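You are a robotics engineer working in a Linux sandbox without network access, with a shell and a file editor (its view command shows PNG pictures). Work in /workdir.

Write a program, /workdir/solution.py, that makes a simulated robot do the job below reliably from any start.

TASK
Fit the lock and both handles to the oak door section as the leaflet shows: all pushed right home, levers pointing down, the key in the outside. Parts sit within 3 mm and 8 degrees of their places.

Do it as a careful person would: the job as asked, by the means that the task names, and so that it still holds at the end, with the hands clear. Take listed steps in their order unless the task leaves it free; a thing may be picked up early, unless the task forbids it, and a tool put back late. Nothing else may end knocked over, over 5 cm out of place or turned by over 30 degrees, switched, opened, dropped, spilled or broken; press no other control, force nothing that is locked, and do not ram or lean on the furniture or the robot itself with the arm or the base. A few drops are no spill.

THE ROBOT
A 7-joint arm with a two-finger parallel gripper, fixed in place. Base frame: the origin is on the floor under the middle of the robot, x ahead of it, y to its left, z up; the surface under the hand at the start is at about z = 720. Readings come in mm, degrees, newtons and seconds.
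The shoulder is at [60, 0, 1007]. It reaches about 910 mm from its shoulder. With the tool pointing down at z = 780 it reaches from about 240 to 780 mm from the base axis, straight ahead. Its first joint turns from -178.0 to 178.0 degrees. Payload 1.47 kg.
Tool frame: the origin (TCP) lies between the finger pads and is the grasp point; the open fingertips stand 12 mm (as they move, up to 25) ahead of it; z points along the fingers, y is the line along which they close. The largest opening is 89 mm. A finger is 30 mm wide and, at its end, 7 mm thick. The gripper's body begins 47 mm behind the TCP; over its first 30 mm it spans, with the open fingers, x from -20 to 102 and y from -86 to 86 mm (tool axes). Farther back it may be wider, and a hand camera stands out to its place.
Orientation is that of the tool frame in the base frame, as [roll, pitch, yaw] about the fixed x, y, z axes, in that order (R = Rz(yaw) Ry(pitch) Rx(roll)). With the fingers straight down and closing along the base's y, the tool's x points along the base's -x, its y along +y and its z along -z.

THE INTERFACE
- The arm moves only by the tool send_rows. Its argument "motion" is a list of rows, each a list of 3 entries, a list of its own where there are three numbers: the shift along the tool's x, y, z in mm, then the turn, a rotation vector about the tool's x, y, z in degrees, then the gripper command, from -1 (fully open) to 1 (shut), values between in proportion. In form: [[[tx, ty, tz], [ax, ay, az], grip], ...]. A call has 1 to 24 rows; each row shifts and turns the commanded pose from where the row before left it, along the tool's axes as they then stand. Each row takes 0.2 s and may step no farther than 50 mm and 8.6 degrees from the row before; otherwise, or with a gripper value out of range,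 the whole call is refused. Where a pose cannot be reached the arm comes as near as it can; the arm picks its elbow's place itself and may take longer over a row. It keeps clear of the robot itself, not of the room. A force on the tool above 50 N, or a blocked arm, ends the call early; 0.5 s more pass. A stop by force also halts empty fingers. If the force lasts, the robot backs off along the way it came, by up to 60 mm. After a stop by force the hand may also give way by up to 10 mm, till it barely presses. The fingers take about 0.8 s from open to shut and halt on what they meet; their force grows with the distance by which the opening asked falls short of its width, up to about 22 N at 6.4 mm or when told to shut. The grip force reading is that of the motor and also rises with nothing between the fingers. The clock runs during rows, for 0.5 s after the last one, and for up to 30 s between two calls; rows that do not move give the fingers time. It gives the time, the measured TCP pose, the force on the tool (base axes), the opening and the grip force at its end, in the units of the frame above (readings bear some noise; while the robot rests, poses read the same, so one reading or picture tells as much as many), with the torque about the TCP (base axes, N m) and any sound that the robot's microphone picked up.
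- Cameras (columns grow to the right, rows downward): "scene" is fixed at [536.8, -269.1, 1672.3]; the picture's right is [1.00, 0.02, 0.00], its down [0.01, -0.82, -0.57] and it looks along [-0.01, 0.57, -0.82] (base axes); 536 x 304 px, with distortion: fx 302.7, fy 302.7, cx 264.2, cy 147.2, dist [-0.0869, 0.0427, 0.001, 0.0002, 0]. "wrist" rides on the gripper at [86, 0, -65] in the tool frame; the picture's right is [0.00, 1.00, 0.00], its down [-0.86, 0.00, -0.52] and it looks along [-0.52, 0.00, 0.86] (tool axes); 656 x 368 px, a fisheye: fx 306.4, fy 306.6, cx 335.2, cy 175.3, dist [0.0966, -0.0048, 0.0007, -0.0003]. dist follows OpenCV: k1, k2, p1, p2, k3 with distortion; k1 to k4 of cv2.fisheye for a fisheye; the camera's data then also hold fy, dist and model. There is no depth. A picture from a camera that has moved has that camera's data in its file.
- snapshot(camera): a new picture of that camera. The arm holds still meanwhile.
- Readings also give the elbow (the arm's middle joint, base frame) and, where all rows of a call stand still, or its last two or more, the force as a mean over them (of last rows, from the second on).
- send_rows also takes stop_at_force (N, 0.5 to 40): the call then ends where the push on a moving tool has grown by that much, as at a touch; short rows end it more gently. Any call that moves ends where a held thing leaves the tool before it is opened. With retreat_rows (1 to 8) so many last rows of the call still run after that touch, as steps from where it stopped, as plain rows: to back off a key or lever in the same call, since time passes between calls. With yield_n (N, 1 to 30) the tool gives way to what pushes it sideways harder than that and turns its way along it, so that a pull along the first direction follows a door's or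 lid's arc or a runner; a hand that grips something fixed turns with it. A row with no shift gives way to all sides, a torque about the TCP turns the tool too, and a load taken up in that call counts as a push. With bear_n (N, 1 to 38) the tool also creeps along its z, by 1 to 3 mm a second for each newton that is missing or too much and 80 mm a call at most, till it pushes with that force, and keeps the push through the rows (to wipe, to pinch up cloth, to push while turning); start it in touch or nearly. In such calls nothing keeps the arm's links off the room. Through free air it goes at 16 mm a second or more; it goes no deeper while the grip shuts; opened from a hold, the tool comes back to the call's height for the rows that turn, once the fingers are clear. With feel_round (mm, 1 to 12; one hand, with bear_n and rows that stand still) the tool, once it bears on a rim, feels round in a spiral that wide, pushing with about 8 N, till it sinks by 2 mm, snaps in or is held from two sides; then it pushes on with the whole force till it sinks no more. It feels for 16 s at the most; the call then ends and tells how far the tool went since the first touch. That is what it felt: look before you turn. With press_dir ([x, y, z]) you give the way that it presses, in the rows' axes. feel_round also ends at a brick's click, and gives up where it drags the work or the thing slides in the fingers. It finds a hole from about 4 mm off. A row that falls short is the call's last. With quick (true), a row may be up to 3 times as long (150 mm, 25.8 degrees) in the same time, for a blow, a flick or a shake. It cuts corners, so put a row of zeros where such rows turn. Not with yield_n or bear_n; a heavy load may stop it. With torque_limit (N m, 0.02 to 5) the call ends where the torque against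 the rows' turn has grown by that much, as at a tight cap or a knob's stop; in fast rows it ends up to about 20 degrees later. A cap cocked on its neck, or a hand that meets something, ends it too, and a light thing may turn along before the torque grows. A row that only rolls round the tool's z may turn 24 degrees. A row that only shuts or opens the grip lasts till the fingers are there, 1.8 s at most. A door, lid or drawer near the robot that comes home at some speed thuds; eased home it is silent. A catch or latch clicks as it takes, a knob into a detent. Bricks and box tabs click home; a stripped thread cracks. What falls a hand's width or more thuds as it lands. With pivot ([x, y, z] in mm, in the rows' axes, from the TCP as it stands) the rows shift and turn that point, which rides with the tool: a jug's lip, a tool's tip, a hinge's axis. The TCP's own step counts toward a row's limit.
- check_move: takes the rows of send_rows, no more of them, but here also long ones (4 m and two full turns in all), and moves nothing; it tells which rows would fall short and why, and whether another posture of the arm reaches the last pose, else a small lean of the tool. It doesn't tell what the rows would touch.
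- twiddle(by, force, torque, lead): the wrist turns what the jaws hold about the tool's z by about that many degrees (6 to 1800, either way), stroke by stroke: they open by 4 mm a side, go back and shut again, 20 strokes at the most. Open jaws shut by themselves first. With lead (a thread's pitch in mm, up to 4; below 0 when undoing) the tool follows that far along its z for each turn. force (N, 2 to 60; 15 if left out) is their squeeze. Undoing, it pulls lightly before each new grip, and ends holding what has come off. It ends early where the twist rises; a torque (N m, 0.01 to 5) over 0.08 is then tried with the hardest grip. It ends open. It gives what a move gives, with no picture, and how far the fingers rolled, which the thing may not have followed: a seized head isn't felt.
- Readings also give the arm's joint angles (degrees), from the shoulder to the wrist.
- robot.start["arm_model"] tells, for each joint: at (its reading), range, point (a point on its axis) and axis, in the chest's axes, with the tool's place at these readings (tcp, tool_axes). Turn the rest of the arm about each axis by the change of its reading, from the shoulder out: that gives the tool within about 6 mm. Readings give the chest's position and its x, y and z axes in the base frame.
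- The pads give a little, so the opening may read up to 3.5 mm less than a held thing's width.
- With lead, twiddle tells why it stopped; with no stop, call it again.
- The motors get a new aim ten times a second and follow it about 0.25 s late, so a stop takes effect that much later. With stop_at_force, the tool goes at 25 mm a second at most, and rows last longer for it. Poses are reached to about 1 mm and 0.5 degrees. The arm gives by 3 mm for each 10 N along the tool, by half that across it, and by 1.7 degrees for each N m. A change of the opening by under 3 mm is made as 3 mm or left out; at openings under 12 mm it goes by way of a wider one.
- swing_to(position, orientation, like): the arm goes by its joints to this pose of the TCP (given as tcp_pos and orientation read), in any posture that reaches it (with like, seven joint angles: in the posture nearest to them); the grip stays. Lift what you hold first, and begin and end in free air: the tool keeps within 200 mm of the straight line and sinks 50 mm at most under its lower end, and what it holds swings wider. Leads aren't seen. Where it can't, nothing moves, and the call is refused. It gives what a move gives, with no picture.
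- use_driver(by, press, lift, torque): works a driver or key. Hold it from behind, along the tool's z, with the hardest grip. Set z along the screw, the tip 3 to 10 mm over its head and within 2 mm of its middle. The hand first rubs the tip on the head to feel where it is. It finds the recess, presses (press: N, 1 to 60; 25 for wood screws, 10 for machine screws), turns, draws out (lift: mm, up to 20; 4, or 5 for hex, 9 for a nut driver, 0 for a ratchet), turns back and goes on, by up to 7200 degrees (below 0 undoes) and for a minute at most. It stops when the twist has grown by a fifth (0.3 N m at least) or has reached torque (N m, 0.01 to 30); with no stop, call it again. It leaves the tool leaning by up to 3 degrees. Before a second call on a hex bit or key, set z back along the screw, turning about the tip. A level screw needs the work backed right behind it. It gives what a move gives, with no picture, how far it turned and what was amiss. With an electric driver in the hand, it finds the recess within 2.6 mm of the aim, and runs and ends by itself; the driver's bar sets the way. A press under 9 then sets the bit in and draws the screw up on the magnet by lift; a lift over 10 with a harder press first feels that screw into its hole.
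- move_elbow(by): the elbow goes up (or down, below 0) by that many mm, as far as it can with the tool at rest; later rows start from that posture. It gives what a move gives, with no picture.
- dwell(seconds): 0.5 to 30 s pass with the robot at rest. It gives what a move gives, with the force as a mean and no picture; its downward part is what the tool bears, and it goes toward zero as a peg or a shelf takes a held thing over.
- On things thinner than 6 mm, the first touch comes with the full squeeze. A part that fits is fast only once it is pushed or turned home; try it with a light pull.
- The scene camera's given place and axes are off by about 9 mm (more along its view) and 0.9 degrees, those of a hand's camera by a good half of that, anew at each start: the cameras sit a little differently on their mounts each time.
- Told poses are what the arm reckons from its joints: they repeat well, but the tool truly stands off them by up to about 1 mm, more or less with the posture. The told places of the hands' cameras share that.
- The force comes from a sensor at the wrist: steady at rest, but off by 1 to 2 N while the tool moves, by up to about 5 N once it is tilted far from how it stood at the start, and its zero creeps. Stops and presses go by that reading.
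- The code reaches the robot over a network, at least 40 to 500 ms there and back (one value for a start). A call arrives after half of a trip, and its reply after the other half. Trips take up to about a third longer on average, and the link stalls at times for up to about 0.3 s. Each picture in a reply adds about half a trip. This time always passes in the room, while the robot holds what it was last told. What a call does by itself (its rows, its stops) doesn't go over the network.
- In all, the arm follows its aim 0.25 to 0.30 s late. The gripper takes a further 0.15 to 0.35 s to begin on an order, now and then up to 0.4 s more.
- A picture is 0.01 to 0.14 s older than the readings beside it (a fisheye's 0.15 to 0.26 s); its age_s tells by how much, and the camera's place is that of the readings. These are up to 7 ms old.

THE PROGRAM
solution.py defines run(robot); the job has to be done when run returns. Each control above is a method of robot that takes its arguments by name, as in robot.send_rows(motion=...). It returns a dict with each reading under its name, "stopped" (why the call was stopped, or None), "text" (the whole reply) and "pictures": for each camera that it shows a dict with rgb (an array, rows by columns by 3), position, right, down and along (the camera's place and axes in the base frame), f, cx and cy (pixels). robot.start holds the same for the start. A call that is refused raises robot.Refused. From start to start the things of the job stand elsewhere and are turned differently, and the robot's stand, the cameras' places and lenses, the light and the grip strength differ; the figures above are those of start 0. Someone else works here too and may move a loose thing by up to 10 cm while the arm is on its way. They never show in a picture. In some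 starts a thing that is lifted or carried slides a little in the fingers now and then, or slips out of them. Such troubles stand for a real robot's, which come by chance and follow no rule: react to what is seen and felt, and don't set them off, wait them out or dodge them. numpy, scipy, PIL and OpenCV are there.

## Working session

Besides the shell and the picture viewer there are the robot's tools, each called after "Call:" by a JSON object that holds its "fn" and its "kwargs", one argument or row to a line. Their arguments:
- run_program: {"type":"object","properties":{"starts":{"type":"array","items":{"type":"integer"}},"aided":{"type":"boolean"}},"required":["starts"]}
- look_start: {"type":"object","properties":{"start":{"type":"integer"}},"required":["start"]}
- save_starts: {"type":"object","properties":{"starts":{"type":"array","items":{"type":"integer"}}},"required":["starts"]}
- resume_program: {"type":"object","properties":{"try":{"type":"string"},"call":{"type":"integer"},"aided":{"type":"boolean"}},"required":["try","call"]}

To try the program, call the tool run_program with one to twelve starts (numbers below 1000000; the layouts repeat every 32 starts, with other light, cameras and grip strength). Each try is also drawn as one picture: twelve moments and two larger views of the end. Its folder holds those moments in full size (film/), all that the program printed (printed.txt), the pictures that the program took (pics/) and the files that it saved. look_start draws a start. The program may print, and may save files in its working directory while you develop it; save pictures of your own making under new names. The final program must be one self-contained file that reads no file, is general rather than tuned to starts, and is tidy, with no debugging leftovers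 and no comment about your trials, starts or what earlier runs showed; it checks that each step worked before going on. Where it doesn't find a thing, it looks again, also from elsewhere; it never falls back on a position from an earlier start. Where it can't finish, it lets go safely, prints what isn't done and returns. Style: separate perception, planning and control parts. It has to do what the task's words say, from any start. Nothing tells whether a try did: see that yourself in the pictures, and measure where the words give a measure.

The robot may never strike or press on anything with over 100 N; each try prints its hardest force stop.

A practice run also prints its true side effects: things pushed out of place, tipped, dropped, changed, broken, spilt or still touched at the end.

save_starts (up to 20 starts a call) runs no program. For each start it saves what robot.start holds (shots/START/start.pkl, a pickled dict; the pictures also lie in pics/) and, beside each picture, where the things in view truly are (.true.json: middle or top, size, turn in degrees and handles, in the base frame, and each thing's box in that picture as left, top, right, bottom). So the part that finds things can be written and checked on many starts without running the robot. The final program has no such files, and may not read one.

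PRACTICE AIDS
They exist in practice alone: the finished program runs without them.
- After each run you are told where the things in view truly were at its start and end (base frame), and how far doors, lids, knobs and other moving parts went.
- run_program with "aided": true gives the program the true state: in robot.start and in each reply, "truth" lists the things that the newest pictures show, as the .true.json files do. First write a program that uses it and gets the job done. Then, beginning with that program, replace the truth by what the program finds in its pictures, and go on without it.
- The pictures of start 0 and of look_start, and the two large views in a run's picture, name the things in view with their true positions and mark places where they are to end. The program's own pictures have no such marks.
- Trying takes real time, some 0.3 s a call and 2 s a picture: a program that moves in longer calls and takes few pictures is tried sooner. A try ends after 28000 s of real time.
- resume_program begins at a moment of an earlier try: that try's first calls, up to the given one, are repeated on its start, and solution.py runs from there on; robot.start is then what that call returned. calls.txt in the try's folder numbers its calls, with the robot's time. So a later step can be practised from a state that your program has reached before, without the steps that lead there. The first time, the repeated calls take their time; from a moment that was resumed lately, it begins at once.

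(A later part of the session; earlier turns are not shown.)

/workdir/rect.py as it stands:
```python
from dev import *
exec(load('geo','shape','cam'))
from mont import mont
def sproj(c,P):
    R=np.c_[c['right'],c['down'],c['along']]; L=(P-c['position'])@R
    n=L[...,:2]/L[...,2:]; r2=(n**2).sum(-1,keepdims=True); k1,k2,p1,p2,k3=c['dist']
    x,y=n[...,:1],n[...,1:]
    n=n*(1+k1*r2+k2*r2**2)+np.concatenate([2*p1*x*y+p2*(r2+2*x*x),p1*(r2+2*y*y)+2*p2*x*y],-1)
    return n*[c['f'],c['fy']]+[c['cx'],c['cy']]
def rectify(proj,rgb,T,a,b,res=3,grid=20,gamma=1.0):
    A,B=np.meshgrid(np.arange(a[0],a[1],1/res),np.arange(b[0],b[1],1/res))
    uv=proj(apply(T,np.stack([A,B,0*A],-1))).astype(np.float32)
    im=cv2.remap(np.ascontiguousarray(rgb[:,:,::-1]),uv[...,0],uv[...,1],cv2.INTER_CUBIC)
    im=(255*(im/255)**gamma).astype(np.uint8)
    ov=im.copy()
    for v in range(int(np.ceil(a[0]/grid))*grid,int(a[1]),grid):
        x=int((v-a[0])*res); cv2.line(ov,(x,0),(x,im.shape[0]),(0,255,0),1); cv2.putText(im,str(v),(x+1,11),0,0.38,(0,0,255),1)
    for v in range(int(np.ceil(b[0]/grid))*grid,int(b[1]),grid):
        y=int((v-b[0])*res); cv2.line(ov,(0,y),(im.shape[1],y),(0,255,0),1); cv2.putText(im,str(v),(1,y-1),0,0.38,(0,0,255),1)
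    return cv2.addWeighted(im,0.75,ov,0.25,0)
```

```bash
cd /workdir; ls; ls src runs; cat src/geo.py src/kin.py
```

```text
cal0.pkl
cal1.pkl
corr0.npy
dev.py
door0.npy
mont.py
mount0.npy
pics
pm.py
rect.py
runs
shots
show.py
solution.py
src
start0
t1.py
t2.py
t3.py
t4.py
t5.py
t6.py
v
runs:
002_start1
004_start0
005_start0
006_start0
007_start0
008_start0
009_start0

src:
cam.py
fit.py
geo.py
kin.py
shape.py
x0.py
x1.py
x2.py
x3.py
x4.py
x5.py
xarm.py
import time

import cv2
import numpy as np
from scipy.spatial.transform import Rotation

# =============================================================================
# Geometry: poses are 4x4 matrices, lengths are mm, angles are degrees
# =============================================================================

X, Y, Z = np.eye(3)


def unit(v):
    v = np.asarray(v, float)
    return v / np.maximum(np.linalg.norm(v, axis=-1, keepdims=True), 1e-12)


def pose(rotation=np.eye(3), position=(0, 0, 0)):
    T = np.eye(4)
    T[:3, :3], T[:3, 3] = rotation, position
    return T


def shift(x, y=None, z=None):
    return pose(position=x if y is None else (x, y, z))


def turn(axis, angle):
    return pose(cv2.Rodrigues(np.radians(angle) * np.asarray(axis, float))[0])


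def twist(step):
    """The pose given by a shift and a rotation vector."""
    return pose(cv2.Rodrigues(np.radians(np.asarray(step[3:6], float)))[0], step[:3])


def untwist(T):
    return np.r_[T[:3, 3], Rotation.from_matrix(T[:3, :3]).as_rotvec(degrees=True)]


def inv(T):
    return pose(T[:3, :3].T, -T[:3, :3].T @ T[:3, 3])


def apply(T, points):
    return np.asarray(points, float) @ T[:3, :3].T + T[:3, 3]


def frame(position, x, z):
    """The pose with this z axis whose x axis lies as near to x as it can."""
    z = unit(z)
    y = unit(np.cross(z, x))
    return pose(np.c_[np.cross(y, z), y, z], position)


def gap_between(A, B):
    """Distance and angle between two poses."""
    step = untwist(inv(A) @ B)
    return np.linalg.norm(step[:3]), np.linalg.norm(step[3:])


def blend(A, B, share):
    return A @ twist(untwist(inv(A) @ B) * share)


def heading(v):
    return np.degrees(np.arctan2(v[1], v[0]))


def level(angle):
    """The level unit vector with this heading."""
    return np.array([np.cos(np.radians(angle)), np.sin(np.radians(angle)), 0.0])


def wrap(angle):
    return (angle + 180.0) % 360.0 - 180.0
class Kinematics:
    """The arm's joint chain, worked for many postures at once."""

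    def __init__(self, start):
        model, chest = start["arm_model"], np.array(start["chest position"], float)
        self.zero = np.array(model["at"], float)
        self.low, self.high = np.array(model["range"], float).T
        self.points = chest + np.array(model["point"], float)
        self.axes = unit(model["axis"])
        axes = np.array(model["tool_axes"], float)
        self.tool = frame(chest + np.array(model["tcp"], float), axes[0], axes[2])
        self.shoulder = self.points[0]

    def forward(self, q):
        """Tool poses, and each joint's point and axis, for postures q (n x 7)."""
        angles = np.radians(np.atleast_2d(q) - self.zero)
        R, t = np.tile(np.eye(3), (len(angles), 1, 1)), np.zeros((len(angles), 3))
        points, axes = [], []
        for point, axis, angle in zip(self.points, self.axes, angles.T):
            points.append(R @ point + t)
            axes.append(R @ axis)
            K = np.cross(np.eye(3), axis)
            R = R @ (np.eye(3) + np.sin(angle)[:, None, None] * K + (1 - np.cos(angle))[:, None, None] * (K @ K))
            t = points[-1] - R @ point
        T = np.tile(np.eye(4), (len(angles), 1, 1))
        T[:, :3, :3], T[:, :3, 3] = R @ self.tool[:3, :3], R @ self.tool[:3, 3] + t
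        return T, np.stack(points, 1), np.stack(axes, 1)

    def seed(self, T):
        """Elbow-up postures that face the poses T."""
        wrist = T[:, :3, 3] - 247 * T[:, :3, 2] - self.shoulder
        q = np.tile([0.0, 20, 0, 75, 0, 75, 0], (len(T), 1))
        q[:, 0] = np.degrees(np.arctan2(wrist[:, 1], wrist[:, 0]))
        base = self.forward(q)[0]
        swing = Rotation.from_matrix(base[:, :3, :3].transpose(0, 2, 1) @ T[:, :3, :3]).as_quat()
        q[:, 6] = np.clip(wrap(2 * np.degrees(np.arctan2(swing[:, 2], swing[:, 3]))), -165, 165)
        return q

    def inverse(self, T, q=None, rounds=40):
        """Postures for the poses T with the elbow kept up, and whether each pose is reached."""
        T = np.asarray(T).reshape(-1, 4, 4)
        q = self.seed(T) if q is None else np.array(np.broadcast_to(q, (len(T), 7)))
        for _ in range(rounds):
            now, points, axes = self.forward(q)
            miss = np.c_[(T[:, :3, 3] - now[:, :3, 3]) / 300,
                         Rotation.from_matrix(T[:, :3, :3] @ now[:, :3, :3].transpose(0, 2, 1)).as_rotvec()]
            J = np.concatenate([np.cross(axes, now[:, None, :3, 3] - points) / 300, axes], 2).transpose(0, 2, 1)
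            pull = np.zeros_like(q)
            pull[:, 2] = -0.3 * np.radians(q[:, 2])
            rest = miss - (J @ pull[:, :, None])[:, :, 0]
            step = pull + (J.transpose(0, 2, 1) @ np.linalg.solve(J @ J.transpose(0, 2, 1) + 4e-4 * np.eye(6),
                                                                 rest[:, :, None]))[:, :, 0]
            step *= np.minimum(1, 0.35 / np.abs(step).max(1, keepdims=True).clip(1e-9))
            q = np.clip(q + np.degrees(step), self.low + 3, self.high - 3)
        return q, (np.linalg.norm(miss[:, :3], axis=1) < 0.004) & (np.linalg.norm(miss[:, 3:], axis=1) < 0.005)
```

```bash
cd /workdir; cat src/shape.py src/cam.py src/fit.py
```

```text
# =============================================================================
# Shapes: convex solids, with the edges that a camera sees on them
# =============================================================================

ALONG_X = pose(np.c_[Y, Z, X])      # a sketch in (y, z), drawn out along x
ALONG_Y = pose(np.c_[Z, X, Y])      # a sketch in (z, x), drawn out along y
ALONG_Z = np.eye(4)                 # a sketch in (x, y), drawn out along z


def rectangle(a0, a1, b0, b1):
    return np.array([[a0, b0], [a1, b0], [a1, b1], [a0, b1]], float)


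def arc(centre, radius, start=0.0, end=360.0, count=25):
    angles = np.radians(np.linspace(start, end, count))
    return np.array(centre) + radius * np.c_[np.cos(angles), np.sin(angles)]


def lift(sketch, height, plane):
    return apply(plane, np.c_[sketch, np.full(len(sketch), float(height))])


class Shape:
    """Solids (each a set of half spaces), sample points on edges, and round rods."""

    def __init__(self, spacing):
        self.spacing = spacing
        self.solids, self.corners, self.rods = [], [], []
        self.points, self.tangents = np.zeros((0, 3)), np.zeros((0, 3))

    def line(self, corners, closed=False, spacing=None):
        """An edge through these corners."""
        corners = np.array(corners, float)
        corners = np.r_[corners, corners[:1]] if closed else corners
        steps = np.diff(corners, axis=0)
        run = np.r_[0, np.cumsum(np.linalg.norm(steps, axis=1))]
        count = max(1, round(run[-1] / (spacing or self.spacing)))
        at = (np.arange(count) + 0.5) / count * run[-1]
        piece = np.searchsorted(run, at) - 1
        tangents = unit(steps[piece])
        self.points = np.r_[self.points, corners[piece] + tangents * (at - run[piece])[:, None]]
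        self.tangents = np.r_[self.tangents, tangents]
        return self

    def mark(self, sketch, height, plane=ALONG_Z, closed=True, spacing=None):
        """An outline on a face."""
        return self.line(lift(sketch, height, plane), closed, spacing)

    def prism(self, sketch, low, high, plane=ALONG_Z, edges=True):
        """A convex outline drawn out from low to high."""
        sketch = np.array(sketch, float)
        sides = unit(np.roll(sketch, -1, 0) - sketch) @ np.array([[0.0, -1], [1, 0]])
        sides *= np.sign(np.sum(sides * (sketch - sketch.mean(0)), 1))[:, None]
        normals = np.r_[np.c_[sides, np.zeros(len(sides))], [-Z, Z]] @ plane[:3, :3].T
        bottom, top = lift(sketch, low, plane), lift(sketch, high, plane)
        self.solids.append(np.c_[normals, -np.sum(normals * np.r_[bottom, bottom[:1], top[:1]], 1)])
        self.corners.append(np.r_[bottom, top])
        for k in range(len(sketch) if edges else 0):
            for ends in ((bottom[k - 1], bottom[k]), (top[k - 1], top[k]), (bottom[k], top[k])):
                self.line(ends)
        return self

    def box(self, x0, x1, y0, y1, z0, z1, edges=True):
        return self.prism(rectangle(*sorted((x0, x1)), *sorted((y0, y1))), *sorted((z0, z1)), edges=edges)

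    def rod(self, centre, radius, low, high, plane, rims=(True, True)):
        """A round rod; its sides' edges depend on the view."""
        self.prism(arc(centre, radius, count=17)[:-1], low, high, plane, edges=False)
        for height, shown in zip((low, high), rims):
            if shown:
                self.mark(arc(centre, radius, count=49), height, plane, closed=False)
        self.rods.append((plane @ shift(*centre, 0), radius, low, high))
        return self

    def edges(self, eye):
        """Edge points and their tangents for an eye at this place."""
        points, tangents = [self.points], [self.tangents]
        for plane, radius, low, high in self.rods:
            local = apply(inv(plane), eye)
            spread = np.degrees(np.arccos(min(1.0, radius / max(np.hypot(*local[:2]), 1e-6))))
            count = max(2, round((high - low) / self.spacing))
            heights = low + (np.arange(count) + 0.5) / count * (high - low)
            for side in (-spread, spread):
                points.append(apply(plane, radius * level(heading(local) + side) + np.outer(heights, Z)))
                tangents.append(np.tile(plane[:3, 2], (count, 1)))
        return np.concatenate(points), np.concatenate(tangents)

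    def hides(self, eye, points, slack=0.25):
        """Which of the points lie behind a solid, seen from the eye."""
        hidden = np.zeros(len(points), bool)
        rays = points - eye
        lengths = np.linalg.norm(rays, axis=1)
        for planes, corners in zip(self.solids, self.corners):
            centre = corners.mean(0)
            off_ray = np.linalg.norm(np.cross(rays, centre - eye), axis=1)
            near = np.flatnonzero(off_ray < lengths * np.linalg.norm(corners - centre, axis=1).max())
            if len(near):
                rate = rays[near] @ planes[:, :3].T
                with np.errstate(divide="ignore", invalid="ignore"):
                    at = -(planes[:, :3] @ eye + planes[:, 3] + slack) / rate
                enter = np.where(rate < 0, at, 0).max(1)
                leave = np.where(rate >= 0, at, 1).min(1)
                hidden[near] |= enter < leave
        return hidden

    def distance(self, points):
        """How far the points are from the solids at least; below zero inside."""
        return np.min([(points @ planes[:, :3].T + planes[:, 3]).max(-1) for planes in self.solids], 0)


class Thing:
    """A shape at a pose."""

    def __init__(self, name, shape, T):
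        self.name, self.shape, self.T = name, shape, T

    @property
    def position(self):
        return self.T[:3, 3]

    def moved(self, T):
        return Thing(self.name, self.shape, T)
# =============================================================================
# Perception: pictures, and fitting shapes to the edges in them
# =============================================================================

class Mount:
    """Where the hand camera sits in the tool frame; fits correct it."""

    def __init__(self, T):
        self.T = T


class Picture:
    """A picture of the hand camera, with the tool's pose and opening at that moment."""

    def __init__(self, data, tool, width, mount):
        self.rgb, self.tool, self.width, self.mount = data["rgb"], tool, width, mount
        self.focal, self.centre = np.array([data["f"], data["fy"]]), np.array([data["cx"], data["cy"]])
        self.distortion = np.array(data["dist"], float)
        self.size = np.array(self.rgb.shape[1::-1])
        rgb = self.rgb.astype(np.float32)
        rgb *= 120 / np.median(rgb)
        opponent = np.array([[0.33, 0.34, 0.33], [0.8, -0.8, 0], [0.45, 0.45, -0.9]], np.float32)
        self.tones = cv2.GaussianBlur(rgb @ opponent.T, (0, 0), 0.6)

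    @property
    def camera(self):
        return self.tool @ self.mount.T

    def pixels(self, local):
        """Pixels of points that are given in the camera's frame."""
        off_axis = np.hypot(local[..., 0], local[..., 1]) + 1e-9
        angle = np.arctan2(off_axis, local[..., 2])
        radius = angle * np.polyval(np.r_[self.distortion[::-1], 1].astype(angle.dtype), angle * angle)
        return local[..., :2] * (radius / off_axis)[..., None] * self.focal + self.centre

    def project(self, points):
        return self.pixels(apply(inv(self.camera), points))

    def inside(self, pixels, margin=3):
        return np.all((pixels >= margin) & (pixels <= self.size - 1 - margin), -1)

    def sample(self, image, pixels):
        pixels = np.asarray(pixels, np.float32)
        return cv2.remap(image, pixels[..., 0], pixels[..., 1], cv2.INTER_LINEAR, borderMode=cv2.BORDER_REPLICATE)

    def visible(self, points, things):
        """Which points are in the picture, with neither the hand nor one of the things before them."""
        seen = self.inside(self.project(points))
        for thing in things:
            local = inv(thing.T)
            index = np.flatnonzero(seen)
            seen[index] = ~thing.shape.hides(apply(local, self.camera[:3, 3]), apply(local, points[index]))
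        return seen


class Edges:
    """A thing's visible edge points in one picture, each with the steps in tone across it."""

    def __init__(self, picture, thing, others, reach):
        self.picture, self.thing = picture, thing
        points, tangents = thing.shape.edges(apply(inv(thing.T), picture.camera[:3, 3]))
        seen = picture.visible(apply(thing.T, points), [thing] + others)
        pixels = picture.project(apply(thing.T, points))
        along = picture.project(apply(thing.T, points + tangents)) - pixels
        seen &= np.linalg.norm(along, axis=1) > 0.15
        self.index = np.flatnonzero(seen)
        self.points, self.origin, along = points[seen], pixels[seen], unit(along[seen])
        self.normals = along @ np.array([[0.0, 1], [-1, 0]])
        self.offsets, self.strengths = np.zeros((2, len(self.points), 4))
        if len(self.points):
            self.find_steps(along, reach)

    def find_steps(self, along, reach):
        across = np.arange(-reach - 1.5, reach + 1.6, 0.5)
        lines = self.origin[:, None] + across[:, None] * self.normals[:, None]
        profile = sum(self.picture.sample(self.picture.tones, lines + k * along[:, None]) for k in (-1.3, 0, 1.3)) / 3
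        step = np.linalg.norm(profile[:, 2:] - profile[:, :-2], axis=2) / np.sqrt(np.abs(profile[:, 1:-1, 0]) / 120 + 0.15)
        before, at, after = step[:, :-2], step[:, 1:-1], step[:, 2:]
        peaks = np.where((at > before) & (at >= after) & (at > 3.0), at, 0)
        place = across[2:-2] + 0.25 * (before - after) / np.minimum(before - 2 * at + after, -1e-6)
        best = np.argsort(-peaks, 1)[:, :4]
        self.offsets = np.take_along_axis(place, best, 1).clip(-reach - 1, reach + 1)
        self.strengths = np.take_along_axis(peaks, best, 1)

    def misses(self, spread):
        """Each point's way in pixels to its likeliest step, and the trust in that step."""
        moved = np.sum((self.picture.project(apply(self.thing.T, self.points)) - self.origin) * self.normals, 1)
        ways = self.offsets - moved[:, None]
        trust = self.strengths ** 2 / (self.strengths ** 2 + 8.0 ** 2) * np.exp(-0.5 * (ways / spread) ** 2)
        best = np.argmax(trust * self.strengths ** 0.5, 1)[:, None]
        return np.take_along_axis(ways, best, 1)[:, 0], np.take_along_axis(trust, best, 1)[:, 0]

    def slopes(self):
        """How the points move across their edges with a twist of the thing, and of the camera."""
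        to_camera = inv(self.picture.camera) @ self.thing.T
        local = apply(to_camera, self.points)
        rate = np.sum((self.picture.pixels(local[:, None] + 0.01 * np.eye(3)) - self.picture.pixels(local)[:, None])
                      * self.normals[:, None], 2) / 0.01
        own = rate @ to_camera[:3, :3]
        return np.c_[own, np.radians(np.cross(self.points, own))], -np.c_[rate, np.radians(np.cross(local, rate))]
def fit(things, pictures, others=(), give=None, reaches=(8, 4, 2.5), mount_give=None):
    """Move the things until their edges lie on those in the pictures.

    give holds, for each thing, how far it may be from where it is now: six spreads along and
    about its own axes. With mount_give, the camera's place on the hand is corrected as well.
    """
    give = np.broadcast_to([30.0] * 6 if give is None else give, (len(things), 6))
    mount = pictures[0].mount
    stiffness = 1 / np.r_[give.ravel(), [1e-4] * 6 if mount_give is None else mount_give] ** 2
    begun = [thing.T for thing in things] + [mount.T]
    hands = [hand_in(picture) for picture in pictures]
    for reach in reaches:
        found = [(k, Edges(picture, thing, [t for t in list(things) + list(others) if t is not thing] + [hand], reach))
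                 for picture, hand in zip(pictures, hands) for k, thing in enumerate(things)]
        found = [(k, edges) for k, edges in found if len(edges.points)]
        for spread in np.geomspace(0.7 * reach, max(0.25 * reach, 0.6), 4):
            drift = np.concatenate([untwist(inv(a) @ b.T) for a, b in zip(begun, list(things) + [mount])])
            H, g = np.diag(stiffness), -stiffness * drift
            for k, edges in found:
                ways, trust = edges.misses(spread)
                J = np.concatenate(edges.slopes(), 1)
                slots = np.r_[6 * k:6 * k + 6, -6:0]
                weight = trust / max(0.7, 0.5 * spread) ** 2
                H[np.ix_(slots, slots)] += J.T @ (J * weight[:, None])
                g[slots] += J.T @ (weight * ways)
            for item, step in zip(list(things) + [mount], np.linalg.solve(H, g).reshape(-1, 6)):
                item.T = item.T @ twist(step)


def support(thing, pictures, others=(), spread=1.0):
    """The share of the thing's visible edges that the pictures bear out, and how many points show."""
    trust = [Edges(picture, thing, list(others) + [hand_in(picture)], 2).misses(spread)[1] for picture in pictures]
    trust = np.concatenate(trust)
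    return trust.sum() / (len(trust) + 5), len(trust)
```

```bash
cd /workdir; cat pm.py; cat src/xarm.py; cat dev.py show.py mont.py
```

```text
from rect import *
exec(load('fit'))
def tip(w): return -30+np.sqrt(55**2-(w/2-9)**2)
G=dict(f_tip=0,f_x=15,f_t=7,f_in=0,f_bx=10.5,f_bt=13,f_bz=11)
def fingers(w,g=G):
    s=Shape(3); t=tip(w)+g['f_tip']
    for k in (-1,1):
        y=w/2+g['f_in']
        s.box(-g['f_x'],g['f_x'],k*y,k*(w/2+g['f_t']),t-42,t)
        s.box(-g['f_bx'],g['f_bx'],k*(y+3),k*(w/2+g['f_bt']),t-42,t-g['f_bz'],edges=False)
        s.box(-15,15,k*(y+3),k*(y+20),t-60,t-40,edges=False)
        s.prism([[k*(y+3),t-48],[k*(y+20),t-42],[k*(y+44),t-78],[k*20,-80]],-14,14,ALONG_X,edges=False)
    return s
def hand_in(p): return Thing('hand',fingers(p.width+0),p.tool)
def profile(c,r,end,h):
    a=np.degrees(np.arcsin(h/r))
    return np.r_[arc((c,0),r,-180+a,180-a,33),[[end,h],[end,-h]]]
XZ=pose(np.c_[X,-Z,Y])   # sketch (x,-z), out along y
def sk(p,z=0): p=np.array(p,float); return np.c_[p[:,0],-(p[:,1]+z)]
G.update(L=120,W=22,H=115,rx=95.5,ry=11.3,mx=70.5,my=7.5,rd=3,sx=36,sz=-49.5,sr=9,px=19,pr=3.5,cx=-30,cr=9.2,ce=-55,ch=5.7,l0=-65,l1=5,l2=-106,l3=-88,g0=90,g1=112,gt=-90,gy=32,gb=62,bz=-180,bx=135,by=67)
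def door(g=G):
    s=Shape(5); L,W=g['L'],g['W']
    s.box(-L,L,-W,W,-g['H'],0)
    s.mark(rectangle(-g['rx'],g['rx'],-g['ry'],g['ry']),0)
    s.mark(rectangle(-g['mx'],g['mx'],-g['my'],g['my']),0.0) if 0 else None
    for k in (-1,1):
        s.mark(sk(arc((g['sx'],0),g['sr']),g['sz']),k*W,XZ,False,2.5)
        for j in (-1,1): s.mark(sk(arc((g['sx']+j*g['px'],0),g['pr']),g['sz']),k*W,XZ,False,2.5)
        s.mark(sk(profile(g['cx'],g['cr'],g['ce'],g['ch']),g['sz']),k*W,XZ,True,2.5)
        s.mark(sk(rectangle(g['l0'],g['l1'],g['l2'],g['l3'])),k*W,XZ)
        for j in (-1,1):
            s.prism([[k*W,g['gt']],[k*g['gy'],g['gt']],[k*g['gb'],g['bz']],[k*W,g['bz']]],*sorted((j*g['g0'],j*g['g1'])),ALONG_X)
    s.box(-L,L,-W,W,g['bz'],-g['H'],edges=False)
    s.box(-g['bx'],g['bx'],-g['by'],g['by'],-190,g['bz'])
    return s
G.update(k_x=95,k_y=11,k_t=3,k_cx=70,k_cy=7,k_h=74,k_l0=34,k_l1=58,k_ly=6,k_lz=12,k_lb=2,k_d0=-37,k_d1=-3,k_dy=5,k_s=83,k_sr=2.6)
def lock(g=G):
    s=Shape(4)
    s.box(-g['k_x'],g['k_x'],-g['k_y'],g['k_y'],-g['k_t'],0); s.box(-g['k_cx'],g['k_cx'],-g['k_cy'],g['k_cy'],-g['k_h'],-g['k_t'])
    s.prism([[-g['k_ly'],0],[g['k_ly'],0],[g['k_ly'],g['k_lz']],[g['k_lb'],g['k_lz']]],g['k_l0'],g['k_l1'],ALONG_X)
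    s.mark(rectangle(g['k_d0'],g['k_d1'],-g['k_dy'],g['k_dy']),0)
    for k in (-1,1): s.mark(arc((k*g['k_s'],0),g['k_sr']),0,closed=False,spacing=2)
    return s
G.update(c_r=8.25,c_e=-24.7,c_h=5,c_l=33,c_b=5,c_k0=-6,c_k1=2.5,c_kh=1.1)
def cyl(g=G):
    s=Shape(2); s.rod((0,0),g['c_r'],-g['c_l'],g['c_l'],XZ); s.box(g['c_e'],-np.sqrt(g['c_r']**2-g['c_h']**2),-g['c_l'],g['c_l'],-g['c_h'],g['c_h'])
    for k in (-1,1):
        s.mark(arc((0,0),g['c_r'],-140,140),k*g['c_b'],XZ,False); s.mark(rectangle(g['c_k0'],g['c_k1'],-g['c_kh'],g['c_kh']),k*g['c_l'],XZ,spacing=1)
    return s
G.update(y_w=12.5,y_l=28,y_h=4,y_c=4,y_b=24,y_b0=-4,y_b1=4,y_hy=-20,y_hr=2.4)
def key(g=G):
    s=Shape(2);w,l,c=g['y_w'],g['y_l'],g['y_c']
    o=np.concatenate([arc(ce,c,a,a+90,4) for ce,a in (((w-c,-c),0),((c-w,-c),90),((c-w,c-l),180),((w-c,c-l),270))])
    s.prism(o,-g['y_h'],g['y_h'],edges=False)
    for k in (-1,1): s.mark(o,k*g['y_h']); s.mark(arc((0,g['y_hy']),g['y_hr']),k*g['y_h'],closed=False)
    s.box(g['y_b0'],g['y_b1'],0,g['y_b'],-1,1,edges=False); s.line([[g['y_b1'],0,1],[g['y_b1'],4,1]]); s.line([[g['y_b0'],0,1],[g['y_b0'],g['y_b']-3,1],[0,g['y_b'],1]])
    return s
G.update(p_r=25,p_t=5,p_c=8,p_cr=8.8,p_e=-17,p_h=5.5)
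def plate(g=G):
    s=Shape(2.5); s.rod((0,0),g['p_r'],-g['p_t'],g['p_t'],XZ)
    for k in (-1,1): s.mark(profile(g['p_c'],g['p_cr'],g['p_e'],g['p_h']),k*g['p_t'],XZ)
    return s
G.update(r_r=25,r_t=10,r_p=19,r_pr=3,r_pl=13,r_h=7)
def rose(g=G):
    s=Shape(2.5); s.rod((0,0),g['r_r'],-g['r_t'],0,XZ)
    for k in (-1,1): s.rod((k*g['r_p'],0),g['r_pr'],0,g['r_pl'],XZ)
    for y in (0,-g['r_t']): s.mark(arc((0,0),g['r_h']),y,XZ,False)
    return s
G.update(v_r=9.5,v_l=58,v_y=-46,v_gr=8.5,v_g=114.5)
def lever(g=G):
    s=Shape(3); s.rod((0,0),g['v_r'],-g['v_l'],0,XZ); s.rod((0,g['v_y']),g['v_gr'],-g['v_g'],-g['v_r'],ALONG_Z,(True,False)); return s
def spindle(g=G): return Shape(3).box(-4,4,-55,55,-4,4)
G.update(b_x=155,b_y=90,b_t=9,h_x=-105,h_y=45,h_s=20,h_z=56,h_r=10,s_x=110,s_p=20,s_ox=30,s_oy=13.5,s_ix=22,s_iy=5.5,s_z=14,t_x=30,t_y=50,t_ox=79,t_oy=16,t_ix=71,t_iy=8,t_z=25)
def board(side,g=G):
    s=Shape(5); s.box(-g['b_x'],g['b_x'],-g['b_y'],g['b_y'],-g['b_t'],0); y=-side*g['h_y']
    s.box(g['h_x']-g['h_s'],g['h_x']+g['h_s'],y-g['h_s'],y+g['h_s'],0,g['h_z']); s.mark(arc((g['h_x'],y),g['h_r']/np.cos(np.pi/8),22.5,382.5,9),g['h_z'],closed=False,spacing=2.5)
    for x in (g['s_x'],g['s_p']):
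        s.box(x-g['s_ox'],x+g['s_ox'],y-g['s_oy'],y+g['s_oy'],0,g['s_z']); s.mark(rectangle(x-g['s_ix'],x+g['s_ix'],y-g['s_iy'],y+g['s_iy']),g['s_z'],spacing=3)
    if side>0:
        x,y=g['t_x'],g['t_y']; s.box(x-g['t_ox'],x+g['t_ox'],y-g['t_oy'],y+g['t_oy'],0,g['t_z']); s.mark(rectangle(x-g['t_ix'],x+g['t_ix'],y-g['t_iy'],y+g['t_iy']),g['t_z'])
    return s
def draw(p,things,scale=2,crop=None,others=()):
    im=cv2.resize(np.ascontiguousarray(p.rgb[:,:,::-1]),None,fx=scale,fy=scale,interpolation=cv2.INTER_CUBIC)
    for t in things:
        e=Edges(p,t,[o for o in list(things)+list(others) if o is not t]+([hand_in(p)] if t.name!='hand' else []),2)
        if not len(e.points): continue
        w,tr=e.misses(1.0)
        for o,k in zip(e.origin,tr):
            cv2.circle(im,tuple((((o+0.5)*scale-0.5)*16).astype(int)),16,(0,255,0) if k>0.35 else (0,0,255),-1,cv2.LINE_AA,4)
    if crop: im=im[int(crop[1]*scale):int(crop[3]*scale),int(crop[0]*scale):int(crop[2]*scale)]
    return im
def geofit(items,pics,keys,others=(),mount=False,reach=3,rounds=3):
    """items: list of (thing, builder)"""
    things=[t for t,b in items]
    for it in range(rounds):
        for t,b in items: t.shape=b(G)
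        n=len(things)*6+6+len(keys); H=np.eye(n)*1e-3; g=np.zeros(n); 
        H[len(things)*6:len(things)*6+6,len(things)*6:len(things)*6+6]+=np.eye(6)*(0 if mount else 1e8)
        H[-len(keys):,-len(keys):]+=np.eye(len(keys))*0.5
        alt=[[b({**G,k:G[k]+1e-3}) for k in keys] for t,b in items]; allw=[]
        for p in pics:
            for i,t in enumerate(things):
                if t.name=='hand': 
                    t.T=p.tool; t.shape=fingers(p.width); alt[i]=[fingers(p.width,{**G,k:G[k]+1e-3}) for k in keys]
                e=Edges(p,t,[o for o in things+list(others) if o is not t]+([hand_in(p)] if t.name!='hand' else []),reach)
                if not len(e.points): continue
                w,tr=e.misses(max(0.7,reach*0.5*(1-it/rounds))); J=np.zeros((len(w),n)); a,b=e.slopes(); 
                if t.name!='hand': J[:,6*i:6*i+6]=a
                J[:,len(things)*6:len(things)*6+6]=b
                eye=apply(inv(t.T),p.camera[:3,3]); n0=len(t.shape.edges(eye)[0])
                for j,s in enumerate(alt[i]):
                    q=s.edges(eye)[0]
                    if len(q)==n0: J[:,len(things)*6+6+j]=np.sum((p.project(apply(t.T,q[e.index]))-e.origin)*e.normals,1)/1e-3
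                H+=J.T@(J*tr[:,None]); g+=J.T@(tr*w); allw.append(np.c_[w,tr])
        x=np.linalg.solve(H,g)
        for i,t in enumerate(things): t.T=t.T@twist(x[6*i:6*i+6])
        m=pics[0].mount; m.T=m.T@twist(x[len(things)*6:len(things)*6+6])
        for j,k in enumerate(keys): G[k]+=x[len(things)*6+6+j]
    for t,b in items: t.shape=b(G)
    a=np.concatenate(allw); print('rms',np.sqrt((a[:,0]**2*a[:,1]).sum()/a[:,1].sum()).round(2),{k:round(float(G[k]),2) for k in keys})
import pickle, json
CAMERA = pose(np.c_[Y, np.cross(unit([-0.517,0,0.856]),Y), unit([-0.517,0,0.856])], (86.2,0,-64.2))
class Arm:
    def __init__(s,robot):
        s.r=robot; s.g=-1.0; s.take(robot.start); s.shots=[]; s.K=Kinematics(robot.start)
    def take(s,rep):
        s.rep=rep; s.T=pose(Rotation.from_euler('xyz',rep['orientation'],degrees=True).as_matrix(),rep['tcp_pos']); s.q=np.array(rep['joint angles'])
        s.f=np.array(rep['wrist_force']); return rep
    def rows(s,path,step=45,astep=8):
        out=[];A=s.T
        for B in path:
            d,a=gap_between(A,B); n=max(1,int(np.ceil(max(d/step,a/astep))))
            P=A
            for k in range(1,n+1):
                N=blend(A,B,k/n); t=untwist(inv(P)@N); out.append([t[:3].tolist(),t[3:].tolist(),s.g]); P=N
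            A=B
        return out
    def follow(s,path,step=45,astep=8,**kw):
        rows=s.rows(path,step,astep)
        for i in range(0,len(rows),24):
            s.take(s.r.send_rows(motion=rows[i:i+24],**kw))
            if s.rep['stopped']: print('stopped',s.rep['stopped'][:60]); break
    def go(s,T,safe=1030):
        A=s.T.copy(); A[2,3]=max(A[2,3],safe); B=T.copy(); B[2,3]=max(B[2,3],safe)
        qa,oa=s.K.inverse(A,s.q); qb,ob=s.K.inverse(B); qt,ot=s.K.inverse(T,qb)
        if not ot[0]: print('no ik',np.round(T[:3,3])); return False
        n=int(np.abs(qb-qa).max()/7)+1
        P=s.K.forward(qa+(qb-qa)*np.linspace(0,1,n+1)[:,None])[0]
        P[:,2,3]=np.maximum(P[:,2,3],safe-30)
        s.follow(list(P)+[T]); 
        if gap_between(s.T,T)[0]>1.5: s.follow([T])
        print('go',np.round(T[:3,3]),np.round(gap_between(s.T,T),1),np.round(s.q),np.round(qt[0]))
        return True
    def snap(s,tag=''):
        rep=s.r.snapshot(camera='wrist'); c=dict(rep['pictures']['wrist']); c.update(T=s.T.copy(),q=s.q,tag=tag,width=s.rep['width'],truth=rep.get('truth'),force=s.f); s.shots.append(c); return c
    def save(s): pickle.dump(s.shots,open('shots.pkl','wb'))
    def grip(s,g):
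        s.g=g; s.take(s.r.send_rows(motion=[[[0,0,0],[0,0,0],g]])); print('grip',g,s.rep['width'],s.rep['finger_force'])
def view(target,xdir,pitch,dist,up=10,roll=0):
    """tool with camera side toward heading xdir; the ray 'up' degrees above the optical axis hits target, 'pitch' from vertical"""
    tilt=pitch-31.1+up
    T=frame((0,0,0),level(xdir),-Z)@turn(X,roll)@turn(Y,-tilt)
    C=T@CAMERA
    d=C[:3,:3]@np.array([0,-np.sin(np.radians(up)),np.cos(np.radians(up))])
    T[:3,3]=np.array(target)-dist*d-C[:3,3]
    return T
def tip(w): return -31+np.sqrt(55**2-(w/2-9)**2)
def opening(w): return 1-2*w/88.8
def settle(a,T,n=4):
    for k in range(n):
        e=gap_between(a.T,T)
        if e[0]<0.35: break
        a.follow([T])
    print('  settle',k,np.round(untwist(inv(T)@a.T),2))
def push(a,d,force,ref,step=2,**kw):
    T=a.T.copy(); T[:3,3]+=d; a.follow([T],step=step,stop_at_force=force,**kw)
    print('  push',np.round(apply(inv(ref),a.T[:3,3]),1),'F',np.round(ref[:3,:3].T@a.f,1),'w',a.rep['width'],[l for l in a.rep['text'].split('\n') if 'sound' in l or 'felt' in l or 'hear' in l])
def still(a): a.take(a.r.dwell(seconds=0.5))
def up(T,h): return shift(0,0,h)@T
def arrive(a,T,back):
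    """reach T by a last move of some mm"""
    a.follow([shift(back*2)@T]); a.follow([shift(back)@T]); a.follow([T]); print('  arrive',np.round(untwist(inv(T)@a.T),2))
import pickle,json,sys,glob,os
def load(*mods):
    src='\n'.join(open(f'/workdir/src/{m}.py').read() for m in mods)
    return src
import sys,pickle,cv2,numpy as np
from mont import mont
def sheet(run,idx,out,cols=2,scale=1.4,crop=None):
    S=pickle.load(open(f'runs/{run}/shots.pkl','rb'))
    ims=[]
    for i in idx:
        im=np.ascontiguousarray(S[i]['rgb'][:,:,::-1])
        if crop: im=np.ascontiguousarray(im[crop[1]:crop[3],crop[0]:crop[2]])
        im=cv2.resize(im,None,fx=scale,fy=scale,interpolation=cv2.INTER_CUBIC)
        cv2.putText(im,f"{i} {S[i].get('tag','')}",(5,18),0,0.6,(0,255,255),2); ims.append(im)
    mont(ims,out,cols,1)
if __name__=='__main__':
    a=sys.argv
    sheet(a[1],eval(a[2]),a[3],int(a[4]),float(a[5]),eval(a[6]) if len(a)>6 else None)
import sys,cv2,numpy as np
def mont(files,out,cols=2,scale=1.0):
    ims=[cv2.imread(f) if isinstance(f,str) else f for f in files]
    ims=[cv2.resize(i,None,fx=scale,fy=scale,interpolation=cv2.INTER_CUBIC) for i in ims]
    h=max(i.shape[0] for i in ims);w=max(i.shape[1] for i in ims)
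    rows=(len(ims)+cols-1)//cols
    M=np.zeros((rows*h,cols*w,3),np.uint8)
    for k,i in enumerate(ims):
        M[k//cols*h:k//cols*h+i.shape[0],k%cols*w:k%cols*w+i.shape[1]]=i
    cv2.imwrite(out,M)
if __name__=='__main__':
    mont(sys.argv[4:],sys.argv[1],int(sys.argv[2]),float(sys.argv[3]))
```

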